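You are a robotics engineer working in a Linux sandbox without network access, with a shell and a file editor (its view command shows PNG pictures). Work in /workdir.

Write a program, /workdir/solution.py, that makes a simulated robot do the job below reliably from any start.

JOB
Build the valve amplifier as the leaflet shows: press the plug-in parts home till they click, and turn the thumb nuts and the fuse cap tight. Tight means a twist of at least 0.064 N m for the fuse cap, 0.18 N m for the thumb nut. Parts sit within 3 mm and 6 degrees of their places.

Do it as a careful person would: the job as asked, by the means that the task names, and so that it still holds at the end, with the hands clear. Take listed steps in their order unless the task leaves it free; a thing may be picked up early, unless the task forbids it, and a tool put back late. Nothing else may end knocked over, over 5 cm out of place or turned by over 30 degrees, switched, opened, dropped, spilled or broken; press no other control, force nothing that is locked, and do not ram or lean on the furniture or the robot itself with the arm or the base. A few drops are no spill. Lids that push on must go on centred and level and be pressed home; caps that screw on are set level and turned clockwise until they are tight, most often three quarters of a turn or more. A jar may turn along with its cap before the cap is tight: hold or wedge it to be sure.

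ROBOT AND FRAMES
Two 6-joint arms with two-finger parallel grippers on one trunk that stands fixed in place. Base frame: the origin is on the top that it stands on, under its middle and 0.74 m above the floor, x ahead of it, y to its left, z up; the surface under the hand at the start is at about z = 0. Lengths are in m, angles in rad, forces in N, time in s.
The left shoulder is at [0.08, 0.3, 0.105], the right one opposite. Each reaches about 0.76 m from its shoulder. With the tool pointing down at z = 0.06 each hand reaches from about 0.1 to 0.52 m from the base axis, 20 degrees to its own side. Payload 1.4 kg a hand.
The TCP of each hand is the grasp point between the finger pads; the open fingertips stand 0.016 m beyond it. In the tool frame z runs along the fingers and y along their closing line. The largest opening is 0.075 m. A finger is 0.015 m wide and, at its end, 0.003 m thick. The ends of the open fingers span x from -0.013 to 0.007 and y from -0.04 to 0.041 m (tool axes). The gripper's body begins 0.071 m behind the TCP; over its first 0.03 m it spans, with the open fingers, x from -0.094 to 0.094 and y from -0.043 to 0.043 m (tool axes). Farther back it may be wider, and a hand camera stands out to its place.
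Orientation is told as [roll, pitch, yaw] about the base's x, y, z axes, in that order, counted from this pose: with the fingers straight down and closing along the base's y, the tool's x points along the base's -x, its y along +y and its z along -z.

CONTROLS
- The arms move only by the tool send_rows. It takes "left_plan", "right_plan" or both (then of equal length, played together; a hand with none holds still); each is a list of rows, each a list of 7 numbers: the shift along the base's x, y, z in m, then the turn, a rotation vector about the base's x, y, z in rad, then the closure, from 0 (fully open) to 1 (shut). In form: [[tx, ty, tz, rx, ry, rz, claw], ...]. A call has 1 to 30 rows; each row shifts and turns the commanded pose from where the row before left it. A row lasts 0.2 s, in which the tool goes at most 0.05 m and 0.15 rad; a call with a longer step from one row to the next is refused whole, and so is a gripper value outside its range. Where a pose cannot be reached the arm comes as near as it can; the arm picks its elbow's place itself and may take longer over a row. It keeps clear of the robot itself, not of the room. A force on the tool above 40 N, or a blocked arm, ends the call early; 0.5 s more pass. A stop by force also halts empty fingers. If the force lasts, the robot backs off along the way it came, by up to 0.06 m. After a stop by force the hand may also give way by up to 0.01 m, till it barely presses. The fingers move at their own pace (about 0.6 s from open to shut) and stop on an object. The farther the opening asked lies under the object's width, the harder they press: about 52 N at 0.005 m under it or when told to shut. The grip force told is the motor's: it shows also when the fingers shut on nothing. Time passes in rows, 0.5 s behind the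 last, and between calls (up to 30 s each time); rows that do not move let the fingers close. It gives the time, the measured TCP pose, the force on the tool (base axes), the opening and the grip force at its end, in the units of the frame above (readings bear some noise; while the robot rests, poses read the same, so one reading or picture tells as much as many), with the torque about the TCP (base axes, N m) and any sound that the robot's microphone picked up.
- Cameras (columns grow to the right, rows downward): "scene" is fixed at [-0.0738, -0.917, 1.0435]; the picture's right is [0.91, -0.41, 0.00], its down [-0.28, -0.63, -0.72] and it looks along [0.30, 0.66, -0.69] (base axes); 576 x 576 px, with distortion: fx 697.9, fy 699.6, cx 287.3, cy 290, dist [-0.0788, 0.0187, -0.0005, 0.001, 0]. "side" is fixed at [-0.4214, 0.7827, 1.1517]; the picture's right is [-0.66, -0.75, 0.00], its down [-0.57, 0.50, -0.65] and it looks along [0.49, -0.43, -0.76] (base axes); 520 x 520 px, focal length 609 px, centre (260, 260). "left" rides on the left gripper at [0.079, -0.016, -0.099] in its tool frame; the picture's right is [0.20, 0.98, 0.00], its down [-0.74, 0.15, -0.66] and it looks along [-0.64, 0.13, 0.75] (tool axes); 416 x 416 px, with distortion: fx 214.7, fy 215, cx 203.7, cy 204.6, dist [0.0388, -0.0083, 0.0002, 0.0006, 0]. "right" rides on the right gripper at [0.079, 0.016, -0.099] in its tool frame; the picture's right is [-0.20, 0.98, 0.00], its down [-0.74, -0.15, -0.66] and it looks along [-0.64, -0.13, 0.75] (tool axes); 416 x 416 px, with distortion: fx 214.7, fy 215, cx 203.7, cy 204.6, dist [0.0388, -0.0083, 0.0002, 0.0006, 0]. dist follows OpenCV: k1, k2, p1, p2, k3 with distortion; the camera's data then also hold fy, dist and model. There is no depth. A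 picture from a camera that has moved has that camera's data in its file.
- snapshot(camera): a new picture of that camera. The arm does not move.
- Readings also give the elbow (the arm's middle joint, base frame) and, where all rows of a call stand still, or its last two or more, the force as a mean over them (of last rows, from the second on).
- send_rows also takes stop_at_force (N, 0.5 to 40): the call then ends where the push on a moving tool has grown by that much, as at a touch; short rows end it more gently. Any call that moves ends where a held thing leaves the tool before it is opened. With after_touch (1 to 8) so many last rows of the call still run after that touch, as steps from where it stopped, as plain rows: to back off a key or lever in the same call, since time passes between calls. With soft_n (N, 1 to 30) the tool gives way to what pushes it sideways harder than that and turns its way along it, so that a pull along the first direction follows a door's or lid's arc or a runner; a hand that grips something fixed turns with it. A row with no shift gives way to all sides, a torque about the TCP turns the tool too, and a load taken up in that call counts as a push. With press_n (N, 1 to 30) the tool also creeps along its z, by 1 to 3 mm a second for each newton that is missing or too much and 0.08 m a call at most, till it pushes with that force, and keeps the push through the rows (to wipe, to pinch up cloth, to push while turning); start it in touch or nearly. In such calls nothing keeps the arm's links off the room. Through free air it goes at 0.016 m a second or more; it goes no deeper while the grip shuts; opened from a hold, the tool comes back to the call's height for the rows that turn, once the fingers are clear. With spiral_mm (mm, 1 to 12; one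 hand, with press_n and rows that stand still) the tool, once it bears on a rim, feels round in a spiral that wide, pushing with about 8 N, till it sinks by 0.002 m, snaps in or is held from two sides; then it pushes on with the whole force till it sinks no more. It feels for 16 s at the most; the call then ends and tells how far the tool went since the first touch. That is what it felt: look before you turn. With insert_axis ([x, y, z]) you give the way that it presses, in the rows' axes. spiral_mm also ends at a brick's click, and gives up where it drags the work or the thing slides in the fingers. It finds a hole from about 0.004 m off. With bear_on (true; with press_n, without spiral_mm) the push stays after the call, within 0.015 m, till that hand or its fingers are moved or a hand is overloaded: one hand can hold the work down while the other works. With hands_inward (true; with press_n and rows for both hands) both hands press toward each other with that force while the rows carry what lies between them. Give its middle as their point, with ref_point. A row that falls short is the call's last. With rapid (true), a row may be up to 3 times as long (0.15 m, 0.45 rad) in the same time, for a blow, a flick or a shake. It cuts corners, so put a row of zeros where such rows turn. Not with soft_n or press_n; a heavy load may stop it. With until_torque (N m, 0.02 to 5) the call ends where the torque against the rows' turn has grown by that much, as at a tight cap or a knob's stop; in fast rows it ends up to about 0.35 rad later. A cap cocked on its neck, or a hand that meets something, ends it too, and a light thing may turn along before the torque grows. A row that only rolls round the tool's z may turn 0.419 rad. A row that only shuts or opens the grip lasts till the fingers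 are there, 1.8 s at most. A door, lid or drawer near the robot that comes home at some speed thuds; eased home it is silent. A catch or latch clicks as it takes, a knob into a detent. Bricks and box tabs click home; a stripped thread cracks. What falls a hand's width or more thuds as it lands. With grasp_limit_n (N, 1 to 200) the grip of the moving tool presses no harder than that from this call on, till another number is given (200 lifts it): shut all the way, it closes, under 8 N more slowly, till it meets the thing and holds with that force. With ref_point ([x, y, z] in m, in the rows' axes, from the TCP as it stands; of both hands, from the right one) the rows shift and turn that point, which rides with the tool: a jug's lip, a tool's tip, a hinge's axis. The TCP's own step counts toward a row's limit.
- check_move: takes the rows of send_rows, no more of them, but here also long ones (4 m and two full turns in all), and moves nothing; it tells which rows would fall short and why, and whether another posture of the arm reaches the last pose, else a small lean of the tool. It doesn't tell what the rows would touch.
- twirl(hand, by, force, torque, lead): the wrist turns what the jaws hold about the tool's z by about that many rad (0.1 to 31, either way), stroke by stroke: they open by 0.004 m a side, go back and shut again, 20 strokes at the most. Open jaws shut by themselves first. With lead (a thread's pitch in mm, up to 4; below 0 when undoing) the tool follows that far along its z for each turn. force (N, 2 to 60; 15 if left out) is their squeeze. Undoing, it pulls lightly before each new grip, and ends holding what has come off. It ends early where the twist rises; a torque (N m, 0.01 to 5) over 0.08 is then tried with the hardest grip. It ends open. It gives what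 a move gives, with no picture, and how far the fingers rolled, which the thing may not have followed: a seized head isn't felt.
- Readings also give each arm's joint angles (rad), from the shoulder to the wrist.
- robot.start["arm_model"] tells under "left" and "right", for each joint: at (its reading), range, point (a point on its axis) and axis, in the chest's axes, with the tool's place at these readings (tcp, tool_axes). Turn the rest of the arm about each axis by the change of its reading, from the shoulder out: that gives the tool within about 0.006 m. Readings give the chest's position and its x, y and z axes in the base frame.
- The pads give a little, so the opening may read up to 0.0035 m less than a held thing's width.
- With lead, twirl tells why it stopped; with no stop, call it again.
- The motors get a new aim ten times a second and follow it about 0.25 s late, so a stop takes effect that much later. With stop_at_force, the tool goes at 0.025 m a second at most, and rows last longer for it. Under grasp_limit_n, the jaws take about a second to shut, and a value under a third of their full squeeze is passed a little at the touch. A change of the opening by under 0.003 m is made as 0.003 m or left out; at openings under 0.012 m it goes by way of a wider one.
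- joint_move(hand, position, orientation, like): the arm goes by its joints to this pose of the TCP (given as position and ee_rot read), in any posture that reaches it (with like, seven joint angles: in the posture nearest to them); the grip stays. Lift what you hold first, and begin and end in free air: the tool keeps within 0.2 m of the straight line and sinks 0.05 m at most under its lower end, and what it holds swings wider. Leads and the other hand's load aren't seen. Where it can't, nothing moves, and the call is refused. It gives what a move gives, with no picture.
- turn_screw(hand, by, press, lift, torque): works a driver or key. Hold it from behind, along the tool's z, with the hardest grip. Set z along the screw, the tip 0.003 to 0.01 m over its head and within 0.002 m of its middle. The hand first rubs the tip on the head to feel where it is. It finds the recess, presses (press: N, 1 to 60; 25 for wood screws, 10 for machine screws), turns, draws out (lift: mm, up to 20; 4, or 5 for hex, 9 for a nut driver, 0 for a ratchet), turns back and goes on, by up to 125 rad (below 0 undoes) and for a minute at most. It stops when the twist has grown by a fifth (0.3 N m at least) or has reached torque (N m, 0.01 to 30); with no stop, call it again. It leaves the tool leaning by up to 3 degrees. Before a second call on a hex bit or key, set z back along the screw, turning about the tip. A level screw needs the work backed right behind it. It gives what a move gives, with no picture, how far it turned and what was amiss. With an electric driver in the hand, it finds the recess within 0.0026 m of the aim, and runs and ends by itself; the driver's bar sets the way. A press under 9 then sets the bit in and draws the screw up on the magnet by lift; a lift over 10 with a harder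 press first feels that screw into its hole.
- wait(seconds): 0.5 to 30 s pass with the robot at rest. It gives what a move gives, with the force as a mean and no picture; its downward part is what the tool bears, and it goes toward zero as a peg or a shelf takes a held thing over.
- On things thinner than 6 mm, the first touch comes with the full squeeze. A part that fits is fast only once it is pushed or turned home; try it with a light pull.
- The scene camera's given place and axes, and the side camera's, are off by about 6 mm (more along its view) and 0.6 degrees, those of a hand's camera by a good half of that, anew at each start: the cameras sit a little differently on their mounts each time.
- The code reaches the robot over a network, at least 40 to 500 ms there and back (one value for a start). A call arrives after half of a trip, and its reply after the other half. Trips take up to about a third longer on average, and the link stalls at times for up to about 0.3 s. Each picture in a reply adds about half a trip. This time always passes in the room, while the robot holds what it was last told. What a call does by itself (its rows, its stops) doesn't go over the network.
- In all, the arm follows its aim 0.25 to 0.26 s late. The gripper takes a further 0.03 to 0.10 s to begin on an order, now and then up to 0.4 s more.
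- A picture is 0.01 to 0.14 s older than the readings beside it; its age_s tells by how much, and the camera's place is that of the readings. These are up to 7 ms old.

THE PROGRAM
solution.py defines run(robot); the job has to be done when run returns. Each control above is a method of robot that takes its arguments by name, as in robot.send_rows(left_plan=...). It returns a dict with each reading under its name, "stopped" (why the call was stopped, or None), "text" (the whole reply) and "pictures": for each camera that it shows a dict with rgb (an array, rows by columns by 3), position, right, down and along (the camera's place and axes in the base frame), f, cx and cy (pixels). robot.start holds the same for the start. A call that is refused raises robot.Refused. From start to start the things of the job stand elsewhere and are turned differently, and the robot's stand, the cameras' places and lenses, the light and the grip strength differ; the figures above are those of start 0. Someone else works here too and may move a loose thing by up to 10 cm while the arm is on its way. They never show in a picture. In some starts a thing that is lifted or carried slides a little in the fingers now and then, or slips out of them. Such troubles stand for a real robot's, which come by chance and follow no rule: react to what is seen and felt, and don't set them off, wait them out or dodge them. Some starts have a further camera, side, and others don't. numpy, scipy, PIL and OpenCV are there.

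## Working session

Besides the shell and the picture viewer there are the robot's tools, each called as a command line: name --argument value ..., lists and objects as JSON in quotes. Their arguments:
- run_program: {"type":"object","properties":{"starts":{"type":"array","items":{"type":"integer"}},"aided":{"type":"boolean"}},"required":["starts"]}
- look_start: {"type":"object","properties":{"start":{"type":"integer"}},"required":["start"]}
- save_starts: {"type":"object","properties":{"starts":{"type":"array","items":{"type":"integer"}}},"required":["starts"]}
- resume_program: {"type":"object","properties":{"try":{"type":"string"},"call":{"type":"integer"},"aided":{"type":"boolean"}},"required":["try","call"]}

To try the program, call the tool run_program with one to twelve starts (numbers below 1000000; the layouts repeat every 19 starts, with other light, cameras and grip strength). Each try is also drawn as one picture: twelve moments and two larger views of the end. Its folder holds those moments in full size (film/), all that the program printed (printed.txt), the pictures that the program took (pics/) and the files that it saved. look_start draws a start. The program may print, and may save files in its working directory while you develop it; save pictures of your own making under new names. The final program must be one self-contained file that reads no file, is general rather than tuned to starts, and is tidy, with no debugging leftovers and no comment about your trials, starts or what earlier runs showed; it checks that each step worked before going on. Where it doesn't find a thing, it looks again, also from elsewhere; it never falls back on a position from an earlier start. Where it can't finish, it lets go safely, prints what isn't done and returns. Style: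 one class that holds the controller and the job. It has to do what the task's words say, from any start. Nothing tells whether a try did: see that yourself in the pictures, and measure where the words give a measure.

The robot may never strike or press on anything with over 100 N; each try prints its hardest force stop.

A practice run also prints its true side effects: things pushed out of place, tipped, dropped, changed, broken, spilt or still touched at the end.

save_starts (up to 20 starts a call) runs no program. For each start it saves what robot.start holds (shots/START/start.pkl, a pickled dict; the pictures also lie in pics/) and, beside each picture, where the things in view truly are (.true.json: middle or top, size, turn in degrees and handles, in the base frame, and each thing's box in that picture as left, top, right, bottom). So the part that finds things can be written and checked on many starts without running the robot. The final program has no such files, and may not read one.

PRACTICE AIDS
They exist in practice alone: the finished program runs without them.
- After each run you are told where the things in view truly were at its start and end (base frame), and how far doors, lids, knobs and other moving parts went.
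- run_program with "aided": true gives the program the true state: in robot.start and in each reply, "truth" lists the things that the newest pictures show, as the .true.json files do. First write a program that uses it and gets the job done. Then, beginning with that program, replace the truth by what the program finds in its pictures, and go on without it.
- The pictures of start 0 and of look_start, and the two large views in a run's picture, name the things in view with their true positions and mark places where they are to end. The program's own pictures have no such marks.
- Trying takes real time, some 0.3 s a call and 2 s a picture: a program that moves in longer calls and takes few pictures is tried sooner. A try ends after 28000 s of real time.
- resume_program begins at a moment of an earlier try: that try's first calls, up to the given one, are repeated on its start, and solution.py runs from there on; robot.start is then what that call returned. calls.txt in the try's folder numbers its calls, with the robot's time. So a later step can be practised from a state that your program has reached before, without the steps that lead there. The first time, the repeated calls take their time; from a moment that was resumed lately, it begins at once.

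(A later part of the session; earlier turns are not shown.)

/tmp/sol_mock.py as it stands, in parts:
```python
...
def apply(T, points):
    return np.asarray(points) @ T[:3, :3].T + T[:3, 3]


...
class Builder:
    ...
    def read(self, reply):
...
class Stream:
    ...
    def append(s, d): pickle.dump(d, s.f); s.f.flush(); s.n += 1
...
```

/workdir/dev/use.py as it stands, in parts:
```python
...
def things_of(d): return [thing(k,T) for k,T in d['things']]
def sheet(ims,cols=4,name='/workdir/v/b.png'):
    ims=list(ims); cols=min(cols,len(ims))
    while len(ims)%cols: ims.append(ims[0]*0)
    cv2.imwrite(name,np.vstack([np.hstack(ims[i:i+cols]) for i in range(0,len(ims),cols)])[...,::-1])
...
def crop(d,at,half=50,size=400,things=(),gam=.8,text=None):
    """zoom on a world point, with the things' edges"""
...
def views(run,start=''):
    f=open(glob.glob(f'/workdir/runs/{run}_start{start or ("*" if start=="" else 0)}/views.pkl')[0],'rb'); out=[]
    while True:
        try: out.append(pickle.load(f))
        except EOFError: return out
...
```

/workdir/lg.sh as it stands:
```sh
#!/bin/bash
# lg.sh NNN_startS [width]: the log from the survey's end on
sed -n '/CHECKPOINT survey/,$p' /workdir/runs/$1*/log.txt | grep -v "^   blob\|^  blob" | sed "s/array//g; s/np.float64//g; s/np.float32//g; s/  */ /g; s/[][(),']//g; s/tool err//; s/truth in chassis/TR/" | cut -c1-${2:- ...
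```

run_program --starts '[63,80,83,84,87,88,89,90,91,92,93,94]' --aided true

```text
start 63: the program ran to its end; ended at 2634 s after 1473 calls; force stops 0; side effects: none; picture: runs/030_start63/film.png
truly, at the start (base frame, m): amplifier chassis middle [0.32, -0.17, 0.055], turned -90.0 degrees; output transformer middle [0.412, -0.41, 0.021], turned -72.0 degrees; output transformer middle [0.603, -0.467, 0.021], turned -4.0 degrees; valve guard middle [0.406, -0.603, 0.017], turned -7.0 degrees; rectifier valve middle [0.543, 0.209, 0.015], turned 98.0 degrees; fuse cap middle [0.102, -0.445, 0.012], turned 92.0 degrees; input valve middle [0.491, -0.04, 0.011], turned 75.0 degrees; output valve middle [0.41, 0.032, 0.011], turned -41.0 degrees; screening can middle [0.469, 0.155, 0.013], turned -177.0 degrees; capacitor middle [0.287, 0.287, 0.018], turned 158.0 degrees; fluted knob middle [0.143, -0.399, 0.01], turned -134.0 degrees; thumb nut middle [0.517, -0.229, 0.007], turned -9.0 degrees; thumb nut middle [0.205, -0.626, 0.007], turned -10.0 degrees; input valve middle [0.113, -0.056, 0.011], turned -100.0 degrees; output valve middle [0.181, 0.086, 0.011], turned -107.0 degrees; screening can middle [0.504, 0.056, 0.013], turned -99.0 degrees
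truly, at the end (base frame, m): amplifier chassis middle [0.32, -0.17, 0.055], turned -90.0 degrees; output transformer middle [0.395, -0.288, 0.073], turned 31.0 degrees; output transformer middle [0.396, -0.052, 0.073], turned 32.0 degrees; valve guard middle [0.275, -0.169, 0.09], turned 90.0 degrees; rectifier valve middle [0.332, -0.17, 0.095], turned 119.0 degrees; fuse cap middle [0.332, -0.035, 0.076], turned -21.0 degrees; input valve middle [0.275, -0.141, 0.08], turned 0.0 degrees; output valve middle [0.275, -0.082, 0.092], turned 157.0 degrees; screening can middle [0.275, -0.199, 0.084], turned 114.0 degrees; capacitor middle [0.332, -0.108, 0.078], turned -117.0 degrees; fluted knob middle [0.228, -0.228, 0.062], turned 104.0 degrees; thumb nut middle [0.275, -0.025, 0.1], turned -156.0 degrees; thumb nut middle [0.395, -0.052, 0.101], turned 15.0 degrees; input valve middle [0.275, -0.199, 0.08], turned 28.0 degrees; output valve middle [0.275, -0.258, 0.092], turned -169.0 degrees; screening can middle [0.275, -0.141, 0.084], turned 125.0 degrees
Trouble: the output valve is not where it was.
Trouble: the right arm was stopped: stopped in row 5 (right hand): the held thing left the tool; the commanded pose is now the measured one.
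fitted 20
wall 3551 cpu 74 calls 1473 pics 213

start 80: the program ran to its end; ended at 3619 s after 1767 calls; force stops 0; side effects: none; picture: runs/030_start80/film.png
truly, at the start (base frame, m): amplifier chassis middle [0.32, 0.23, 0.055], turned -90.0 degrees; output transformer middle [0.312, -0.102, 0.021], turned -147.0 degrees; output transformer middle [0.526, -0.104, 0.021], turned -49.0 degrees; valve guard middle [0.297, -0.209, 0.017], turned -2.0 degrees; rectifier valve middle [0.495, 0.344, 0.015], turned 78.0 degrees; fuse cap middle [0.187, -0.276, 0.012], turned -5.0 degrees; input valve middle [0.208, 0.549, 0.011], turned -102.0 degrees; output valve middle [0.131, 0.452, 0.011], turned 80.0 degrees; screening can middle [0.22, 0.465, 0.013], turned -123.0 degrees; capacitor middle [0.547, 0.575, 0.018], turned -4.0 degrees; fluted knob middle [0.395, -0.101, 0.01], turned 27.0 degrees; thumb nut middle [0.103, -0.141, 0.007], turned -170.0 degrees; thumb nut middle [0.458, -0.017, 0.007], turned -127.0 degrees; input valve middle [0.162, 0.267, 0.011], turned -46.0 degrees; output valve middle [0.137, 0.382, 0.011], turned 50.0 degrees; screening can middle [0.156, 0.641, 0.013], turned -177.0 degrees
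truly, at the end (base frame, m): amplifier chassis middle [0.32, 0.23, 0.055], turned -90.0 degrees; output transformer middle [0.395, 0.112, 0.073], turned -129.0 degrees; output transformer middle [0.395, 0.347, 0.073], turned 116.0 degrees; valve guard middle [0.275, 0.231, 0.09], turned 90.0 degrees; rectifier valve middle [0.332, 0.23, 0.095], turned -117.0 degrees; input valve middle [0.275, 0.201, 0.08], turned 140.0 degrees; output valve middle [0.275, 0.142, 0.092], turned 145.0 degrees; screening can middle [0.275, 0.201, 0.084], turned 38.0 degrees; capacitor middle [0.332, 0.168, 0.078], turned -42.0 degrees; fluted knob middle [0.228, 0.288, 0.062], turned 56.0 degrees; thumb nut middle [0.275, 0.085, 0.1], turned -8.0 degrees; thumb nut middle [0.275, 0.375, 0.1], turned -97.0 degrees; input valve middle [0.275, 0.259, 0.08], turned -17.0 degrees; output valve middle [0.275, 0.318, 0.092], turned 145.0 degrees; screening can middle [0.275, 0.259, 0.084], turned -105.0 degrees; capacitor middle [0.332, 0.292, 0.078], turned 154.0 degrees
Trouble: the input valve does not go into its place.
fitted 20
wall 4555 cpu 98 calls 1767 pics 269

start 83: the program ran to its end; ended at 2882 s after 1504 calls; force stops 0; side effects: none; picture: runs/030_start83/film.png
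truly, at the start (base frame, m): amplifier chassis middle [0.299, -0.259, 0.055], turned -93.0 degrees; output transformer middle [0.136, -0.602, 0.021], turned -179.0 degrees; output transformer middle [0.489, -0.608, 0.021], turned 8.0 degrees; valve guard middle [0.342, -0.699, 0.017], turned 4.0 degrees; rectifier valve middle [0.259, -0.024, 0.015], turned -116.0 degrees; fuse cap middle [0.3, -0.494, 0.012], turned -34.0 degrees; input valve middle [0.207, 0.173, 0.011], turned 5.0 degrees; output valve middle [0.438, -0.011, 0.011], turned -2.0 degrees; screening can middle [0.489, 0.093, 0.013], turned -27.0 degrees; capacitor middle [0.348, 0.229, 0.018], turned 93.0 degrees; fluted knob middle [0.111, -0.468, 0.01], turned -7.0 degrees; thumb nut middle [0.532, -0.427, 0.007], turned 146.0 degrees; thumb nut middle [0.478, -0.436, 0.007], turned -81.0 degrees; input valve middle [0.478, -0.204, 0.011], turned -104.0 degrees; output valve middle [0.59, 0.099, 0.011], turned -28.0 degrees; screening can middle [0.496, 0.183, 0.013], turned 30.0 degrees
truly, at the end (base frame, m): amplifier chassis middle [0.299, -0.259, 0.055], turned -93.0 degrees; output transformer middle [0.368, -0.381, 0.073], turned 62.0 degrees; output transformer middle [0.38, -0.144, 0.073], turned 64.0 degrees; valve guard middle [0.254, -0.258, 0.09], turned -92.0 degrees; rectifier valve middle [0.311, -0.26, 0.095], turned 80.0 degrees; fuse cap middle [0.318, -0.125, 0.076], turned -66.0 degrees; input valve middle [0.253, -0.286, 0.08], turned -53.0 degrees; output valve middle [0.25, -0.345, 0.092], turned -5.0 degrees; screening can middle [0.253, -0.286, 0.084], turned 66.0 degrees; capacitor middle [0.308, -0.322, 0.078], turned -91.0 degrees; fluted knob middle [0.21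, -0.197, 0.062], turned 143.0 degrees; thumb nut middle [0.38, -0.145, 0.101], turned -174.0 degrees; thumb nut middle [0.368, -0.381, 0.101], turned -118.0 degrees; input valve middle [0.256, -0.228, 0.08], turned 10.0 degrees; output valve middle [0.258, -0.169, 0.092], turned 5.0 degrees; screening can middle [0.256, -0.228, 0.084], turned 130.0 degrees
Trouble: the capacitor slipped out of the left hand.
Trouble: the can has slid in the left hand.
fitted 20
wall 3647 cpu 76 calls 1504 pics 212

start 84: the program ran to its end; ended at 2710 s after 1477 calls; force stops 0; side effects: none; picture: runs/030_start84/film.png
truly, at the start (base frame, m): amplifier chassis middle [0.333, 0.228, 0.055], turned -85.0 degrees; ceramic fuse middle [0.336, 0.464, 0.024], turned -92.0 degrees; output transformer middle [0.481, -0.009, 0.021], turned -79.0 degrees; output transformer middle [0.42, -0.315, 0.021], turned 134.0 degrees; valve guard middle [0.283, -0.212, 0.017], turned 9.0 degrees; rectifier valve middle [0.166, 0.303, 0.015], turned 89.0 degrees; fuse cap middle [0.327, 0.011, 0.012], turned 108.0 degrees; input valve middle [0.47, 0.584, 0.011], turned -168.0 degrees; output valve middle [0.137, 0.533, 0.011], turned -139.0 degrees; screening can middle [0.518, 0.47, 0.013], turned -20.0 degrees; capacitor middle [0.258, 0.718, 0.018], turned -74.0 degrees; fluted knob middle [0.154, 0.036, 0.01], turned -64.0 degrees; thumb nut middle [0.35, -0.111, 0.007], turned 47.0 degrees; thumb nut middle [0.084, -0.012, 0.007], turned 44.0 degrees; input valve middle [0.176, 0.639, 0.011], turned -110.0 degrees; output valve middle [0.655, 0.5, 0.011], turned 166.0 degrees
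truly, at the end (base frame, m): amplifier chassis middle [0.333, 0.228, 0.055], turned -85.0 degrees; output transformer middle [0.418, 0.116, 0.073], turned -65.0 degrees; output transformer middle [0.399, 0.352, 0.073], turned 140.0 degrees; valve guard middle [0.289, 0.226, 0.09], turned -85.0 degrees; rectifier valve middle [0.345, 0.229, 0.095], turned 77.0 degrees; fuse cap middle [0.335, 0.364, 0.076], turned -145.0 degrees; input valve middle [0.286, 0.254, 0.08], turned -136.0 degrees; output valve middle [0.295, 0.137, 0.092], turned -176.0 degrees; screening can middle [0.291, 0.196, 0.084], turned -107.0 degrees; capacitor middle [0.35, 0.168, 0.078], turned 141.0 degrees; fluted knob middle [0.237, 0.279, 0.062], turned -12.0 degrees; thumb nut middle [0.277, 0.369, 0.1], turned 101.0 degrees; thumb nut middle [0.3, 0.08, 0.1], turned -166.0 degrees; input valve middle [0.291, 0.196, 0.08], turned -163.0 degrees; output valve middle [0.282, 0.313, 0.092], turned 169.0 degrees; screening can middle [0.286, 0.254, 0.084], turned -97.0 degrees
Trouble: something is in the way of the right hand.
fitted 20
wall 3367 cpu 80 calls 1477 pics 214

start 87: the program ran to its end; ended at 2992 s after 1659 calls; force stops 0; side effects: none; picture: runs/030_start87/film.png
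truly, at the start (base frame, m): amplifier chassis middle [0.32, -0.17, 0.055], turned -90.0 degrees; output transformer middle [0.495, -0.313, 0.021], turned -116.0 degrees; output transformer middle [0.498, -0.471, 0.021], turned 79.0 degrees; valve guard middle [0.362, -0.61, 0.017], turned 0.0 degrees; rectifier valve middle [0.575, 0.074, 0.015], turned -117.0 degrees; fuse cap middle [0.163, -0.339, 0.012], turned -119.0 degrees; input valve middle [0.142, 0.279, 0.011], turned -14.0 degrees; output valve middle [0.476, 0.159, 0.011], turned -135.0 degrees; screening can middle [0.124, 0.024, 0.013], turned 107.0 degrees; capacitor middle [0.567, 0.144, 0.018], turned 153.0 degrees; fluted knob middle [0.355, -0.383, 0.01], turned -49.0 degrees; thumb nut middle [0.481, -0.098, 0.007], turned 152.0 degrees; thumb nut middle [0.284, -0.426, 0.007], turned 130.0 degrees; input valve middle [0.141, -0.086, 0.011], turned 93.0 degrees; output valve middle [0.475, 0.296, 0.011], turned 180.0 degrees; screening can middle [0.394, 0.267, 0.013], turned -53.0 degrees
truly, at the end (base frame, m): amplifier chassis middle [0.32, -0.17, 0.055], turned -90.0 degrees; output transformer middle [0.395, -0.288, 0.073], turned -90.0 degrees; output transformer middle [0.395, -0.052, 0.073], turned 118.0 degrees; valve guard middle [0.276, -0.171, 0.09], turned 90.0 degrees; rectifier valve middle [0.332, -0.17, 0.095], turned 82.0 degrees; fuse cap middle [0.332, -0.035, 0.076], turned 99.0 degrees; input valve middle [0.275, -0.141, 0.08], turned 149.0 degrees; output valve middle [0.275, -0.082, 0.092], turned -137.0 degrees; screening can middle [0.275, -0.199, 0.084], turned 114.0 degrees; capacitor middle [0.332, -0.108, 0.078], turned -127.0 degrees; fluted knob middle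 [0.228, -0.112, 0.062], turned 178.0 degrees; thumb nut middle [0.275, -0.315, 0.1], turned -41.0 degrees; thumb nut middle [0.395, -0.288, 0.101], turned 8.0 degrees; input valve middle [0.275, -0.199, 0.08], turned 139.0 degrees; output valve middle [0.275, -0.258, 0.092], turned 12.0 degrees; screening can middle [0.275, -0.141, 0.084], turned 125.0 degrees
Trouble: the left hand missed the input valve.
Trouble: the guard is not where it was.
Trouble: the nut has slid in the right hand.
Trouble: the nut has slid in the right hand.
fitted 20
wall 3644 cpu 104 calls 1659 pics 281

start 88: the program ran to its end; ended at 3010 s after 1630 calls; force stops 0; side effects: none; picture: runs/030_start88/film.png
truly, at the start (base frame, m): amplifier chassis middle [0.325, 0.156, 0.055], turned -171.0 degrees; ceramic fuse middle [0.326, 0.37, 0.024], turned -96.0 degrees; output transformer middle [0.416, -0.124, 0.021], turned -58.0 degrees; output transformer middle [0.301, -0.165, 0.021], turned -135.0 degrees; valve guard middle [0.382, -0.292, 0.017], turned 4.0 degrees; rectifier valve middle [0.038, 0.444, 0.015], turned 72.0 degrees; fuse cap middle [0.226, -0.045, 0.012], turned -122.0 degrees; input valve middle [0.494, 0.348, 0.011], turned 131.0 degrees; output valve middle [0.25, 0.456, 0.011], turned 1.0 degrees; screening can middle [0.177, 0.416, 0.013], turned -80.0 degrees; capacitor middle [0.557, 0.5, 0.018], turned 68.0 degrees; fluted knob middle [0.211, -0.206, 0.01], turned -158.0 degrees; thumb nut middle [0.458, -0.036, 0.007], turned -87.0 degrees; thumb nut middle [0.117, -0.185, 0.007], turned 30.0 degrees; input valve middle [0.056, 0.5, 0.011], turned 144.0 degrees; output valve middle [0.387, 0.625, 0.011], turned 53.0 degrees
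truly, at the end (base frame, m): amplifier chassis middle [0.325, 0.156, 0.055], turned -171.0 degrees; output transformer middle [0.454, 0.1, 0.073], turned -166.0 degrees; output transformer middle [0.22, 0.063, 0.073], turned -70.0 degrees; valve guard middle [0.317, 0.2, 0.09], turned 9.0 degrees; rectifier valve middle [0.327, 0.144, 0.095], turned -159.0 degrees; fuse cap middle [0.46, 0.165, 0.076], turned -29.0 degrees; input valve middle [0.289, 0.196, 0.08], turned -164.0 degrees; output valve middle [0.405, 0.214, 0.092], turned 167.0 degrees; screening can middle [0.347, 0.205, 0.084], turned -142.0 degrees; capacitor middle [0.388, 0.154, 0.078], turned -12.0 degrees; fluted knob middle [0.253, 0.238, 0.062], turned -108.0 degrees; thumb nut middle [0.175, 0.178, 0.1], turned 149.0 degrees; thumb nut middle [0.461, 0.223, 0.1], turned 68.0 degrees; input valve middle [0.347, 0.205, 0.08], turned -121.0 degrees; output valve middle [0.231, 0.187, 0.092], turned -112.0 degrees; screening can middle [0.289, 0.196, 0.084], turned -67.0 degrees
Trouble: the output valve is not where it was.
Trouble: the can is not where it was.
Trouble: the can is not where it was.
fitted 20
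wall 3874 cpu 102 calls 1630 pics 262

start 89: the program ran to its end; ended at 2177 s after 1045 calls; force stops 0; side effects: none; picture: runs/030_start89/film.png
truly, at the start (base frame, m): amplifier chassis middle [0.32, -0.17, 0.055], turned -90.0 degrees; ceramic fuse middle [0.304, 0.065, 0.024], turned -91.0 degrees; output transformer middle [0.37, -0.403, 0.021], turned -117.0 degrees; output transformer middle [0.516, -0.449, 0.021], turned -100.0 degrees; valve guard middle [0.383, -0.638, 0.017], turned -14.0 degrees; rectifier valve middle [0.509, -0.124, 0.015], turned 78.0 degrees; fuse cap middle [0.5, -0.295, 0.012], turned -66.0 degrees; input valve middle [0.533, 0.283, 0.011], turned 173.0 degrees; output valve middle [0.468, 0.088, 0.011], turned -41.0 degrees; screening can middle [0.167, 0.245, 0.013], turned -46.0 degrees; capacitor middle [0.514, -0.019, 0.018], turned 131.0 degrees; fluted knob middle [0.394, -0.481, 0.01], turned -105.0 degrees; thumb nut middle [0.518, -0.213, 0.007], turned -61.0 degrees; thumb nut middle [0.152, -0.55, 0.007], turned -13.0 degrees; input valve middle [0.472, 0.22, 0.011], turned -33.0 degrees; output valve middle [0.105, 0.143, 0.011], turned 107.0 degrees
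truly, at the end (base frame, m): amplifier chassis middle [0.32, -0.17, 0.055], turned -90.0 degrees; ceramic fuse middle [0.166, -0.697, 0.003], turned -59.0 degrees; output transformer middle [0.395, -0.289, 0.073], turned 130.0 degrees; output transformer middle [0.396, -0.052, 0.073], turned -67.0 degrees; valve guard middle [0.383, -0.638, 0.017], turned -14.0 degrees; rectifier valve middle [0.509, -0.124, 0.015], turned 78.0 degrees; fuse cap middle [0.5, -0.295, 0.012], turned -66.0 degrees; input valve middle [0.533, 0.283, 0.011], turned 173.0 degrees; output valve middle [0.468, 0.088, 0.011], turned -41.0 degrees; screening can middle [0.167, 0.245, 0.013], turned -46.0 degrees; capacitor middle [0.514, -0.019, 0.018], turned 131.0 degrees; fluted knob middle [0.394, -0.481, 0.01], turned -105.0 degrees; thumb nut middle [0.395, -0.052, 0.101], turned -102.0 degrees; thumb nut middle [0.395, -0.288, 0.101], turned -140.0 degrees; input valve middle [0.472, 0.22, 0.011], turned -33.0 degrees; output valve middle [0.105, 0.143, 0.011], turned 107.0 degrees
Trouble: the fuse has slid in the right hand.
Trouble: the right hand missed the fuse.
Trouble: the right hand missed the fuse.
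Trouble: the right hand missed the fuse.
Trouble: the left hand missed the fuse.
Trouble: the left hand missed the fuse.
Trouble: the left hand missed the fuse.
Trouble: the right hand missed the fuse.
Trouble: the right hand missed the fuse.
Trouble: the left hand missed the fuse.
Not done: fuse 1, fuse cap 1, rectifier 1, capacitor 1, capacitor 2, input valve 1, input valve 2, output valve 1, output valve 2, can 1, can 2, guard 1, nut 3, nut 4, knob 1, knob 2
fitted 4
wall 1940 cpu 158 calls 1045 pics 337

start 90: the program ran to its end; ended at 2183 s after 1161 calls; force stops 0; side effects: none; picture: runs/030_start90/film.png
truly, at the start (base frame, m): amplifier chassis middle [0.306, -0.265, 0.055], turned -90.0 degrees; ceramic fuse middle [0.318, -0.031, 0.024], turned -95.0 degrees; output transformer middle [0.442, -0.517, 0.021], turned -173.0 degrees; output transformer middle [0.596, -0.587, 0.021], turned -100.0 degrees; valve guard middle [0.389, -0.741, 0.017], turned -25.0 degrees; rectifier valve middle [0.548, -0.006, 0.015], turned -87.0 degrees; fuse cap middle [0.216, -0.62, 0.012], turned 78.0 degrees; input valve middle [0.234, 0.109, 0.011], turned -1.0 degrees; output valve middle [0.291, 0.193, 0.011], turned 36.0 degrees; screening can middle [0.16, -0.055, 0.013], turned 47.0 degrees; capacitor middle [0.531, 0.103, 0.018], turned 58.0 degrees; fluted knob middle [0.251, -0.468, 0.01], turned 68.0 degrees; thumb nut middle [0.498, -0.17, 0.007], turned 136.0 degrees; thumb nut middle [0.466, -0.299, 0.007], turned -11.0 degrees; input valve middle [0.071, -0.142, 0.011], turned 132.0 degrees; output valve middle [0.179, 0.047, 0.011], turned 156.0 degrees
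truly, at the end (base frame, m): amplifier chassis middle [0.306, -0.265, 0.055], turned -90.0 degrees; output transformer middle [0.381, -0.384, 0.073], turned -175.0 degrees; output transformer middle [0.382, -0.148, 0.073], turned 23.0 degrees; valve guard middle [0.389, -0.741, 0.017], turned -25.0 degrees; rectifier valve middle [0.318, -0.265, 0.095], turned 86.0 degrees; fuse cap middle [0.319, -0.13, 0.076], turned 49.0 degrees; input valve middle [0.261, -0.293, 0.08], turned -36.0 degrees; output valve middle [0.262, -0.176, 0.092], turned -6.0 degrees; screening can middle [0.261, -0.293, 0.084], turned 102.0 degrees; capacitor middle [0.318, -0.203, 0.078], turned 48.0 degrees; fluted knob middle [0.251, -0.468, 0.01], turned 68.0 degrees; thumb nut middle [0.498, -0.17, 0.007], turned 136.0 degrees; thumb nut middle [0.382, -0.147, 0.101], turned -57.0 degrees; input valve middle [0.261, -0.235, 0.08], turned -121.0 degrees; output valve middle [0.26, -0.352, 0.092], turned 165.0 degrees; screening can middle [0.463, -0.143, 0.013], turned -78.0 degrees
Trouble: the left arm was stopped: stopped in row 7 (left hand): the held thing left the tool; the commanded pose is now the measured one.
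Trouble: something is in the way of the left hand.
Trouble: no camera gets a close view.
Trouble: no camera gets a close view.
Trouble: no camera gets a close view.
Trouble: no camera gets a close view.
Trouble: no camera gets a close view.
Trouble: no camera gets a close view.
Trouble: no camera gets a close view.
Trouble: no camera gets a close view.
Trouble: no camera gets a close view.
Trouble: no camera gets a close view.
Not done: can 2, guard 1, nut 3, nut 4, knob 1, knob 2
fitted 14
wall 2485 cpu 85 calls 1161 pics 233

start 91: the program ran to its end; ended at 658 s after 334 calls; force stops 0; side effects: none; picture: runs/030_start91/film.png
truly, at the start (base frame, m): amplifier chassis middle [0.379, -0.145, 0.055], turned -91.0 degrees; output transformer middle [0.42, -0.403, 0.021], turned 135.0 degrees; output transformer middle [0.617, -0.461, 0.021], turned -126.0 degrees; valve guard middle [0.421, -0.598, 0.017], turned -11.0 degrees; rectifier valve middle [0.441, 0.096, 0.015], turned 91.0 degrees; fuse cap middle [0.501, -0.34, 0.012], turned 4.0 degrees; input valve middle [0.225, -0.031, 0.011], turned 23.0 degrees; output valve middle [0.118, 0.006, 0.011], turned -51.0 degrees; screening can middle [0.505, 0.094, 0.013], turned -161.0 degrees; capacitor middle [0.525, 0.164, 0.018], turned 147.0 degrees; fluted knob middle [0.496, -0.488, 0.01], turned 53.0 degrees; thumb nut middle [0.261, -0.416, 0.007], turned -8.0 degrees; thumb nut middle [0.138, -0.482, 0.007], turned 137.0 degrees; input valve middle [0.216, -0.105, 0.011], turned 95.0 degrees; output valve middle [0.238, 0.296, 0.011], turned -108.0 degrees; screening can middle [0.271, 0.156, 0.013], turned 62.0 degrees
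truly, at the end (base frame, m): amplifier chassis middle [0.379, -0.145, 0.055], turned -91.0 degrees; output transformer middle [0.453, -0.264, 0.073], turned 28.0 degrees; output transformer middle [0.456, -0.028, 0.073], turned 127.0 degrees; valve guard middle [0.421, -0.598, 0.017], turned -11.0 degrees; rectifier valve middle [0.441, 0.096, 0.015], turned 91.0 degrees; fuse cap middle [0.501, -0.34, 0.012], turned 4.0 degrees; input valve middle [0.225, -0.031, 0.011], turned 23.0 degrees; output valve middle [0.118, 0.006, 0.011], turned -51.0 degrees; screening can middle [0.505, 0.094, 0.013], turned -161.0 degrees; capacitor middle [0.525, 0.164, 0.018], turned 147.0 degrees; fluted knob middle [0.496, -0.488, 0.01], turned 53.0 degrees; thumb nut middle [0.261, -0.416, 0.007], turned -8.0 degrees; thumb nut middle [0.138, -0.482, 0.007], turned 137.0 degrees; input valve middle [0.216, -0.105, 0.011], turned 95.0 degrees; output valve middle [0.238, 0.296, 0.011], turned -108.0 degrees; screening can middle [0.271, 0.156, 0.013], turned 62.0 degrees
Trouble: out of the right arm's reach.
Trouble: out of the right arm's reach.
Trouble: out of the right arm's reach.
Trouble: out of the right arm's reach.
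Trouble: out of the right arm's reach.
Trouble: out of the right arm's reach.
Trouble: out of the right arm's reach.
Trouble: out of the right arm's reach.
Trouble: out of the right arm's reach.
Trouble: out of the right arm's reach.
Not done: nut 2, fuse 1, fuse cap 1, rectifier 1, capacitor 1, capacitor 2, input valve 1, input valve 2, output valve 1, output valve 2, can 1, can 2, guard 1, nut 3, nut 4, knob 1, knob 2
fitted 4
wall 649 cpu 35 calls 334 pics 73

start 92: the program ran to its end; ended at 2521 s after 1413 calls; force stops 0; side effects: none; picture: runs/030_start92/film.png
truly, at the start (base frame, m): amplifier chassis middle [0.32, -0.07, 0.055], turned -90.0 degrees; output transformer middle [0.49, -0.052, 0.021], turned 141.0 degrees; output transformer middle [0.357, -0.348, 0.021], turned -149.0 degrees; valve guard middle [0.299, -0.487, 0.017], turned -2.0 degrees; rectifier valve middle [0.563, 0.187, 0.015], turned 36.0 degrees; fuse cap middle [0.473, -0.336, 0.012], turned -5.0 degrees; input valve middle [0.286, 0.122, 0.011], turned -26.0 degrees; output valve middle [0.506, 0.06, 0.011], turned -174.0 degrees; screening can middle [0.085, 0.066, 0.013], turned 81.0 degrees; capacitor middle [0.547, 0.323, 0.018], turned 151.0 degrees; fluted knob middle [0.46, -0.554, 0.01], turned 18.0 degrees; thumb nut middle [0.436, -0.41, 0.007], turned -96.0 degrees; thumb nut middle [0.529, -0.34, 0.007], turned 152.0 degrees; input valve middle [0.443, 0.329, 0.011], turned 43.0 degrees; output valve middle [0.163, 0.283, 0.011], turned 133.0 degrees; screening can middle [0.255, 0.249, 0.013], turned -44.0 degrees
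truly, at the end (base frame, m): amplifier chassis middle [0.32, -0.07, 0.055], turned -90.0 degrees; output transformer middle [0.396, 0.048, 0.073], turned 38.0 degrees; output transformer middle [0.395, -0.189, 0.073], turned 114.0 degrees; valve guard middle [0.276, -0.071, 0.09], turned 90.0 degrees; rectifier valve middle [0.332, -0.07, 0.095], turned 139.0 degrees; fuse cap middle [0.332, 0.065, 0.076], turned 51.0 degrees; input valve middle [0.275, -0.099, 0.08], turned -45.0 degrees; output valve middle [0.275, -0.158, 0.092], turned 47.0 degrees; screening can middle [0.275, -0.099, 0.084], turned -78.0 degrees; capacitor middle [0.332, -0.008, 0.078], turned -120.0 degrees; fluted knob middle [0.228, -0.012, 0.062], turned -35.0 degrees; thumb nut middle [0.275, -0.215, 0.1], turned -98.0 degrees; thumb nut middle [0.395, 0.048, 0.101], turned -176.0 degrees; input valve middle [0.275, -0.041, 0.08], turned 162.0 degrees; output valve middle [0.275, 0.018, 0.092], turned 67.0 degrees; screening can middle [0.275, -0.041, 0.084], turned 152.0 degrees
Trouble: the transformer is not where it was.
Trouble: something is in the way of the right hand.
fitted 20
wall 3244 cpu 73 calls 1413 pics 216

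start 93: the program ran to its end; ended at 2814 s after 1636 calls; force stops 0; side effects: none; picture: runs/030_start93/film.png
truly, at the start (base frame, m): amplifier chassis middle [0.258, 0.012, 0.055], turned 71.0 degrees; ceramic fuse middle [0.314, 0.263, 0.024], turned -92.0 degrees; output transformer middle [0.478, -0.167, 0.021], turned -94.0 degrees; output transformer middle [0.631, -0.297, 0.021], turned -142.0 degrees; valve guard middle [0.462, -0.42, 0.017], turned 0.0 degrees; rectifier valve middle [0.434, 0.248, 0.015], turned 56.0 degrees; fuse cap middle [0.248, -0.392, 0.012], turned 100.0 degrees; input valve middle [0.208, 0.474, 0.011], turned 82.0 degrees; output valve middle [0.613, 0.435, 0.011], turned -174.0 degrees; screening can middle [0.184, 0.265, 0.013], turned -168.0 degrees; capacitor middle [0.191, 0.399, 0.018], turned 117.0 degrees; fluted knob middle [0.208, -0.237, 0.01], turned 10.0 degrees; thumb nut middle [0.436, -0.235, 0.007], turned 172.0 degrees; thumb nut middle [0.294, -0.229, 0.007], turned -26.0 degrees; input valve middle [0.335, 0.534, 0.011], turned 25.0 degrees; output valve middle [0.384, 0.451, 0.011], turned -89.0 degrees
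truly, at the end (base frame, m): amplifier chassis middle [0.258, 0.012, 0.055], turned 71.0 degrees; output transformer middle [0.225, 0.148, 0.073], turned 128.0 degrees; output transformer middle [0.15, -0.075, 0.073], turned -74.0 degrees; valve guard middle [0.301, -0.002, 0.09], turned 71.0 degrees; rectifier valve middle [0.247, 0.016, 0.095], turned -66.0 degrees; fuse cap middle [0.203, -0.112, 0.076], turned 154.0 degrees; input valve middle [0.291, -0.03, 0.08], turned -70.0 degrees; output valve middle [0.272, -0.086, 0.092], turned 64.0 degrees; screening can middle [0.31, 0.025, 0.084], turned 142.0 degrees; capacitor middle [0.267, 0.075, 0.078], turned 151.0 degrees; fluted knob middle [0.364, 0.037, 0.062], turned -65.0 degrees; thumb nut middle [0.348, 0.135, 0.1], turned -4.0 degrees; thumb nut middle [0.226, 0.148, 0.101], turned -5.0 degrees; input valve middle [0.31, 0.025, 0.08], turned -64.0 degrees; output valve middle [0.329, 0.081, 0.092], turned -64.0 degrees; screening can middle [0.291, -0.03, 0.084], turned 139.0 degrees
Trouble: something is in the way of the right hand.
Trouble: something is in the way of the left hand.
Trouble: the rectifier does not go into its place.
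Trouble: something is in the way of the left hand.
fitted 20
wall 3485 cpu 95 calls 1636 pics 264

start 94: the program ran to its end; ended at 3051 s after 1686 calls; force stops 2, the hardest at 44 N; side effects: none; picture: runs/030_start94/film.png
truly, at the start (base frame, m): amplifier chassis middle [0.311, 0.03, 0.055], turned -89.0 degrees; ceramic fuse middle [0.32, 0.28, 0.024], turned -90.0 degrees; output transformer middle [0.273, -0.291, 0.021], turned 126.0 degrees; output transformer middle [0.576, -0.305, 0.021], turned 153.0 degrees; valve guard middle [0.342, -0.403, 0.017], turned 0.0 degrees; rectifier valve middle [0.519, 0.06, 0.015], turned 89.0 degrees; fuse cap middle [0.453, -0.174, 0.012], turned -170.0 degrees; input valve middle [0.243, 0.27, 0.011], turned -17.0 degrees; output valve middle [0.438, 0.511, 0.011], turned 16.0 degrees; screening can middle [0.143, 0.479, 0.013], turned -168.0 degrees; capacitor middle [0.157, 0.338, 0.018], turned 138.0 degrees; fluted knob middle [0.306, -0.497, 0.01], turned 60.0 degrees; thumb nut middle [0.489, -0.248, 0.007], turned 38.0 degrees; thumb nut middle [0.409, -0.19, 0.007], turned -79.0 degrees; input valve middle [0.225, 0.409, 0.011], turned 121.0 degrees; output valve middle [0.317, 0.533, 0.011], turned 134.0 degrees
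truly, at the end (base frame, m): amplifier chassis middle [0.314, 0.031, 0.055], turned -90.0 degrees; output transformer middle [0.388, -0.088, 0.073], turned 157.0 degrees; output transformer middle [0.39, 0.149, 0.073], turned 7.0 degrees; valve guard middle [0.269, 0.031, 0.09], turned 90.0 degrees; rectifier valve middle [0.326, 0.031, 0.095], turned 43.0 degrees; fuse cap middle [0.327, 0.166, 0.076], turned 165.0 degrees; input valve middle [0.269, 0.002, 0.08], turned 170.0 degrees; output valve middle [0.268, -0.057, 0.092], turned 49.0 degrees; screening can middle [0.269, 0.002, 0.084], turned 127.0 degrees; capacitor middle [0.326, 0.093, 0.078], turned 173.0 degrees; fluted knob middle [0.221, -0.026, 0.062], turned -139.0 degrees; thumb nut middle [0.268, -0.114, 0.1], turned 31.0 degrees; thumb nut middle [0.388, -0.088, 0.101], turned 144.0 degrees; input valve middle [0.269, 0.06, 0.08], turned -127.0 degrees; output valve middle [0.269, 0.119, 0.092], turned -37.0 degrees; screening can middle [0.269, 0.06, 0.084], turned 151.0 degrees
Trouble: the nut is not where it was.
Trouble: out of the left arm's reach.
Trouble: the rectifier does not go into its place.
Trouble: no camera gets a close view.
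Trouble: no camera gets a close view.
fitted 20
wall 3885 cpu 106 calls 1686 pics 247
```

```bash
cd /workdir; for s in 63 80 83 84 87 88 89 90 91 92 93 94; do echo "== $s"; grep -n "TROUBLE\|TEXT" runs/030_start$s/log.txt | cut -c1-210 | awk '!s[substr($0,index($0,"TROUBLE")+16)]++' | head -12; done
```

```text
== 63
287:TROUBLE n 875 the output valve is not where it was ['do_step', 'do_step', 'fetch', 'pick_up']
382:   TEXT n 1149 send_rows ['stopped in row 5 (right hand): the held thing left the tool; the commanded pose is now the measured one']
383:TROUBLE n 1149 the right arm was stopped: stopped in row 5 (right hand): the held thing left the tool; the commanded pose is now the measured one ['do_step', 'do_step', 'insert', 'bring', 'travel']
== 80
269:   TEXT n 832 send_rows ["stopped in row 8 (right hand): the force on the tool changed by as much as was asked; the commanded pose now lies on the row's line, as far along as the tool got"]
318:TROUBLE n 994 the input valve does not go into its place ['do_step', 'do_step', 'insert']
== 83
197:   TEXT n 622 send_rows ['stopped in row 4 (left hand): the held thing left the tool; the commanded pose is now the measured one']
198:TROUBLE n 623 the capacitor slipped out of the left hand ['do_step', 'do_step', 'fetch', 'pick_up', 'check_load']
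337:TROUBLE n 1025 the can has slid in the left hand ['do_step', 'do_step', 'fetch', 'pick_up', 'check_load']
== 84
173:TROUBLE n 555 something is in the way of the right hand ['do_step', 'do_step', 'fetch', 'pick_up', 'close_in']
== 87
276:TROUBLE n 877 the left hand missed the input valve ['do_step', 'do_step', 'fetch', 'hand_over', 'close_on']
278:   TEXT n 882 send_rows ["stopped in row 5 (right hand): the force on the tool changed by as much as was asked; the commanded pose now lies on the row's line, as far along as the tool got"]
380:TROUBLE n 1158 the guard is not where it was ['do_step', 'do_step', 'fetch', 'pick_up']
414:TROUBLE n 1279 the nut has slid in the right hand ['do_step', 'do_step', 'insert', 'bring', 'check_load']
== 88
308:TROUBLE n 920 the output valve is not where it was ['do_step', 'do_step', 'fetch', 'pick_up']
364:TROUBLE n 1096 the can is not where it was ['do_step', 'do_step', 'fetch', 'pick_up']
== 89
123:TROUBLE n 409 the fuse has slid in the right hand ['do_step', 'do_step', 'fetch', 'pick_up', 'check_load']
145:TROUBLE n 475 the right hand missed the fuse ['do_step', 'do_step', 'fetch', 'pick_up', 'close_on']
211:TROUBLE n 692 the left hand missed the fuse ['do_step', 'do_step', 'fetch', 'pick_up', 'close_on']
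316:TROUBLE n 1041 the left hand missed the fuse ['do_step', 'do_step', 'fetch', 'pick_up', 'close_on']
== 90
204:   TEXT n 638 send_rows ['stopped in row 7 (left hand): the held thing left the tool; the commanded pose is now the measured one']
205:TROUBLE n 638 the left arm was stopped: stopped in row 7 (left hand): the held thing left the tool; the commanded pose is now the measured one ['do_step', 'do_step', 'fetch', 'hand_over', 'travel']
294:TROUBLE n 892 something is in the way of the left hand ['do_step', 'do_step', 'fetch', 'pick_up', 'close_in']
345:TROUBLE n 1041 no camera gets a close view ['do_step', 'do_step', 'fetch', 'inspect', 'close_view']
== 91
105:TROUBLE n 323 out of the right arm's reach ['do_step', 'do_step', 'tighten', 'righted', 'reach_or_fail']
== 92
42:TROUBLE n 131 the transformer is not where it was ['do_step', 'do_step', 'fetch', 'pick_up']
290:TROUBLE n 883 something is in the way of the right hand ['do_step', 'do_step', 'fetch', 'pick_up', 'close_in']
== 93
70:TROUBLE n 203 something is in the way of the right hand ['do_step', 'do_step', 'fetch', 'relay', 'pick_up', 'close_in']
197:TROUBLE n 611 something is in the way of the left hand ['do_step', 'do_step', 'fetch', 'pick_up', 'close_in']
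256:TROUBLE n 792 the rectifier does not go into its place ['do_step', 'do_step', 'insert']
474:TROUBLE n 1332 something is in the way of the left hand ['do_step', 'do_step', 'fetch', 'pick_up', 'close_in']
== 94
99:TROUBLE n 328 the nut is not where it was ['do_step', 'do_step', 'fetch', 'pick_up']
127:   TEXT n 443 send_rows ['stopped in row 28 (left hand): the held thing left the tool; the commanded pose is now the measured one']
129:   TEXT n 446 send_rows ['stopped in row 14 (left hand): the force on the tool passed its limit at 44 N (the readings are from after the stop); the commanded pose is now the measured one']
130:   TEXT n 448 send_rows ['stopped in row 1 (left hand): the force on the tool passed its limit at 40 N (the readings are from after the stop); the commanded pose is now the measured one']
161:TROUBLE n 516 out of the left arm's reach ['do_step', 'do_step', 'fetch', 'pick_up', 'look_from', 'travel']
245:TROUBLE n 775 the rectifier does not go into its place ['do_step', 'do_step', 'insert']
270:TROUBLE n 845 no camera gets a close view ['do_step', 'do_step', 'fetch', 'inspect', 'close_view']
313:   TEXT n 932 send_rows ["stopped in row 1 (left hand): the arm was blocked (arm near the robot's body); the commanded pose is now the measured one"]
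558:   TEXT n 1641 send_rows ["stopped in row 8 (right hand): the force on the tool changed by as much as was asked; the commanded pose now lies on the row's line, as far along as the tool got"]
```

```bash
cd /workdir; ./lg.sh 030_start91 200 | sed -n '/===== nut 1/,/TROUBLE/p' | tail -22; echo; ./lg.sh 030_start89 200 | sed -n '/===== fuse 0/,$p' | head -40
```

```text
TROUBLE n 325 out of the right arms reach do_step do_step tighten righted reach_or_fail
===== nut 1 t 643.0
 strokes right 80  0. 165. 0. 0. 0. 19.
TROUBLE n 326 out of the right arms reach do_step do_step tighten righted reach_or_fail
===== nut 1 t 644.7
 strokes right 80  0. 165. 0. 0. 0. 19.
TROUBLE n 327 out of the right arms reach do_step do_step tighten righted reach_or_fail
===== nut 1 t 646.5
 strokes right 80  0. 165. 0. 0. 0. 19.
TROUBLE n 328 out of the right arms reach do_step do_step tighten righted reach_or_fail
===== nut 1 t 648.2
 strokes right 80  0. 165. 0. 0. 0. 19.
TROUBLE n 329 out of the right arms reach do_step do_step tighten righted reach_or_fail
===== nut 1 t 649.9
 strokes right 80  0. 165. 0. 0. 0. 19.
TROUBLE n 330 out of the right arms reach do_step do_step tighten righted reach_or_fail
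===== nut 1 t 651.5
 strokes right 80  0. 165. 0. 0. 0. 19.
TROUBLE n 331 out of the right arms reach do_step do_step tighten righted reach_or_fail
===== nut 1 t 653.2
 strokes right 80  0. 165. 0. 0. 0. 19.
TROUBLE n 332 out of the right arms reach do_step do_step tighten righted reach_or_fail

===== fuse 0 t 844.3
CHECKPOINT fuse0 call 400
 fits fuse {left: 2 1.3 right: 0 0.8}
 route fuse right 1.2
 rack fuse  0. 0. 0.1 -1.2 0.4 -4.4 0.94 251
 pick fit fuse  0. -0. -0. -0.1 -0.1 -0.1 0.28 29
 in hand fuse  0. 0.2 -0. 0.4 -0. 0.2 0.29 21
 slid fuse 0.61  0.1 -26.5 0.1 4.  0.5 17.4
TROUBLE n 409 the fuse has slid in the right hand do_step do_step fetch pick_up check_load
 spot fuse 0.0 1 0
SURVEY {}
===== fuse 0 t 980.8
 fits fuse {left: 2 1.3 right: 0 0.8}
 route fuse right 1.2
 rack fuse  0. 0. 0.2 -0.3 1.3 -3.4 0.96 193
 pick fit fuse  0. 0. 0. 0. -0. 0. 0.42 33
TROUBLE n 475 the right hand missed the fuse do_step do_step fetch pick_up close_on
SURVEY {}
===== fuse 0 t 1123.7
 fits fuse {left: 2 1.3 right: 0 0.8}
 route fuse right 1.2
 rack fuse  0. 0. 0.2 -2.7 0.7 -5.  0.96 249
 pick fit fuse  0. 0. -0. -0. 0. 0. 0.28 29
TROUBLE n 546 the right hand missed the fuse do_step do_step fetch pick_up close_on
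SURVEY {}
===== fuse 0 t 1260.2
 fits fuse {left: 2 1.3 right: 0 0.8}
 route fuse right 1.3
 rack fuse  0. 0. -0.3 -2.2 -0.7 -4.  0.93 290
 pick fit fuse  0. -0. -0. 0.1 0.1 0.  0.30 33
TROUBLE n 615 the right hand missed the fuse do_step do_step fetch pick_up close_on
SURVEY {}
===== fuse 0 t 1433.2
 fits fuse {left: 2 1.3 right: 0 0.8}
 route fuse left 1.3
 rack fuse  0. 0. 0.2 1.3 -0.3 -2.2 0.91 177
 pick fit fuse  0. -0. 0. -0.1 0. 0.  0.30 33
TROUBLE n 692 the left hand missed the fuse do_step do_step fetch pick_up close_on
SURVEY {}
===== fuse 0 t 1582.3
```

```bash
cd /workdir; cat dev/use.py; cat dev/ih.py | head -30
```

```text
import sys,time,pickle,json,glob
exec(''.join(open(f).read() for f in sorted(glob.glob('/workdir/src/*.py'))))
np.set_printoptions(precision=1, suppress=True, linewidth=200)
def mm(T): return (np.asarray(T)[:3, 3] * 1e3).round(1)
def tw(T): d = to_twist(T); return np.r_[d[:3] / DEG, d[3:] * 1e3].round(1)
def dev(run): return pickle.load(open(glob.glob(f'/workdir/runs/{run}*/dev.pkl')[0],'rb'))
def view_of(d):
    n=len(d['rgb']); return Record(camera=d['camera'],image=cv2.GaussianBlur(d['rgb'].astype(np.float32),(0,0),.6),lens=Record(**d['lens']),T=d['T'],mask=np.unpackbits(d['mask']).reshape(n,n))
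def things_of(d): return [thing(k,T) for k,T in d['things']]
def sheet(ims,cols=4,name='/workdir/v/b.png'):
    ims=list(ims); cols=min(cols,len(ims))
    while len(ims)%cols: ims.append(ims[0]*0)
    cv2.imwrite(name,np.vstack([np.hstack(ims[i:i+cols]) for i in range(0,len(ims),cols)])[...,::-1])
def lab(im,t):
    im=np.ascontiguousarray(im); cv2.putText(im,str(t),(4,16),0,.5,(255,255,0),1); return im
def crop(d,at,half=50,size=400,things=(),gam=.8,text=None):
    """zoom on a world point, with the things' edges"""
    v=view_of(d); c=project(v.lens,apply(inverse(v.T),at)) if len(at)==3 else np.array(at,float); k=size/2/half
    M=np.array([[k,0,size/2-k*c[0]],[0,k,size/2-k*c[1]]]); im=cv2.warpAffine((255*(d['rgb']/255.)**gam).astype(np.uint8),M,(size,size),flags=cv2.INTER_CUBIC)
    for t in things:
        e=expected_edges(v,t,[o for o in things if o is not t])
        if e:
            for p in e.pixels@M[:,:2].T+M[:,2]: cv2.circle(im,(int(round(p[0])),int(round(p[1]))),1,(0,255,0),-1)
    return lab(im,text if text is not None else f"{d['n']} {d['tag']}")

def views(run,start=''):
    f=open(glob.glob(f'/workdir/runs/{run}_start{start or ("*" if start=="" else 0)}/views.pkl')[0],'rb'); out=[]
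    while True:
        try: out.append(pickle.load(f))
        except EOFError: return out
_v0=view_of
def view_of(d):
    v=_v0(d); v.mask[int(.69*len(v.mask)):]*=d['camera'] not in HANDS; v.mat=d['mat'] if 'mat' in d else mat_tint(v.image,v.mask,MAT); v.rgb=d['rgb']; return v
exec(open('/workdir/dev/xlib.py').read().split('def truth_of')[0]); 
def truth_parts(ch,start):
    b=Record(chassis=ch); P=truth_things(b,start%19)
    for t in P:
        if abs(t.T[2,2])<.5:
            c=centre(t); ax=t.T[:3,2]
            if 'valve' in t.kind: ax=-t.T[:3,1]
            if t.kind=='capacitor': ax=-ax
            t.T=along(ax,c,Z)@shift(*-t.shape.middle)
    return P
exec(open('/workdir/dev/use.py').read())
IH=pickle.load(open('/workdir/dev/inhand.pkl','rb'))
def case(i):
    d=IH[i]; a=d['arms'][d['camera']]; v=view_of(d); th=things_of(d); T=a['tool']@a['grip']; k=int(np.argmin([np.abs(t.T-T).sum() for t in th])); it=th.pop(k)
    return d,a,v,it,[t for t in th if t.kind!='room']
def show(ids,Ts=None,size=270,cols=6):
    ims=[]
    for j,i in enumerate(ids):
        d,a,v,it,th=case(i)
        if Ts is not None: it.T=Ts[j]
        ims.append(crop(d,apply(a['tool'],[0,0,.012]) if abs(a['grip'][2,2])>.6 else centre(it),80,size,[it],text=f"{i} s{d['start']} n{d['n']}"))
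    sheet(ims,cols)
```

```bash
cd /workdir; cat > /tmp/a1.py <<'E'
exec(open('/workdir/dev/use.py').read())
ims=[]
for s,ns in ((89,(409,)),(83,(1025,)),(87,(1279,)),):
    V=views('030',s)
    for n in ns:
        i=max(k for k,d in enumerate(V) if d['n']<=n)
        for d in V[i-1:i+2]:
            a=d['arms'][d['camera']]; th=things_of(d)
            it=[t for t in th if a['load'] and np.abs(t.T-a['tool']@a['grip']).sum()<1e-6]
            ims.append(crop(d,apply(a['tool'],[0,0,.012]),70,400,it,text=f"s{s} n{d['n']} {a['load']}"))
sheet(ims,3)
E
python3 /tmp/a1.py; ./lg.sh 030_start87 200 | grep -B8 -A6 "TROUBLE.*slid"; ./lg.sh 030_start83 200 | grep -B6 -A6 "TROUBLE.*slid"
```

```text
 route nut right 1.3
 locate nut 3.07 1.0
 pick fit nut  0. -0. -0. 0.1 0.6 -0.  0.64 99
 in hand nut -0. -0.5 0. -1.3 -0.3 -0.9 0.77 64
 bring nut 1.1
 sight right -0.2 0.2 -0.1 -0.2 -1.3 -0.3 0.60 260
 in hand nut -0. -0.1 -0. -0.1 0.3 -0.1 0.11 65
 slid nut 0.52 -0.  57.4 0.  -2.5 -0.5 -2.6
TROUBLE n 1279 the nut has slid in the right hand do_step do_step insert bring check_load
 spot nut inf 299 0
 spot nut 0.2 1 20
===== nut 2 t 2271.0
 fits nut {left: 0 inf right: 0 0.8}
 route nut right 0.8
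 locate nut 2.72 1.0
 pick fit nut -0. -0. -0. 0.8 -0.5 0.  0.81 99
 in hand nut -0. 0.2 0. -0.3 -0.5 -1.1 0.68 63
 bring nut 0.9
 sight right -0.2 0.2 -0.1 0.1 -1.1 -0.2 0.67 242
 in hand nut -0. -0.1 -0. -0.5 0.1 -0.4 0.14 65
 slid nut 0.49 -0.1 57.1 0.  -2.3 0.  -1.7
TROUBLE n 1322 the nut has slid in the right hand do_step do_step insert bring check_load
 spot nut inf 299 0
 spot nut 0.0 3 20
===== nut 2 t 2365.5
 fits nut {left: 0 inf right: 0 0.8}
 route nut right 0.8
 locate nut 2.94 1.0
 ends can 0.93741864
 route can left 1.6
 locate can 1.86 1.0
 pick fit can  0. 0. 0.3 0.2 -0.4 -0.7 0.95 208
 in hand can -0. 1.7 -0.1 -2.3 0.3 -1.2 0.11 108
 slid can 0.67  0.  22.  0.1 -3.4 -0.1 17.6
TROUBLE n 1025 the can has slid in the left hand do_step do_step fetch pick_up check_load
 spot can inf 299 0
 spot can 0.0 3 20
===== can 0 t 1998.3
 fits can {left: 0 inf right: 1 1.2}
 route can left 1.6
 ends can 0.9720535
```

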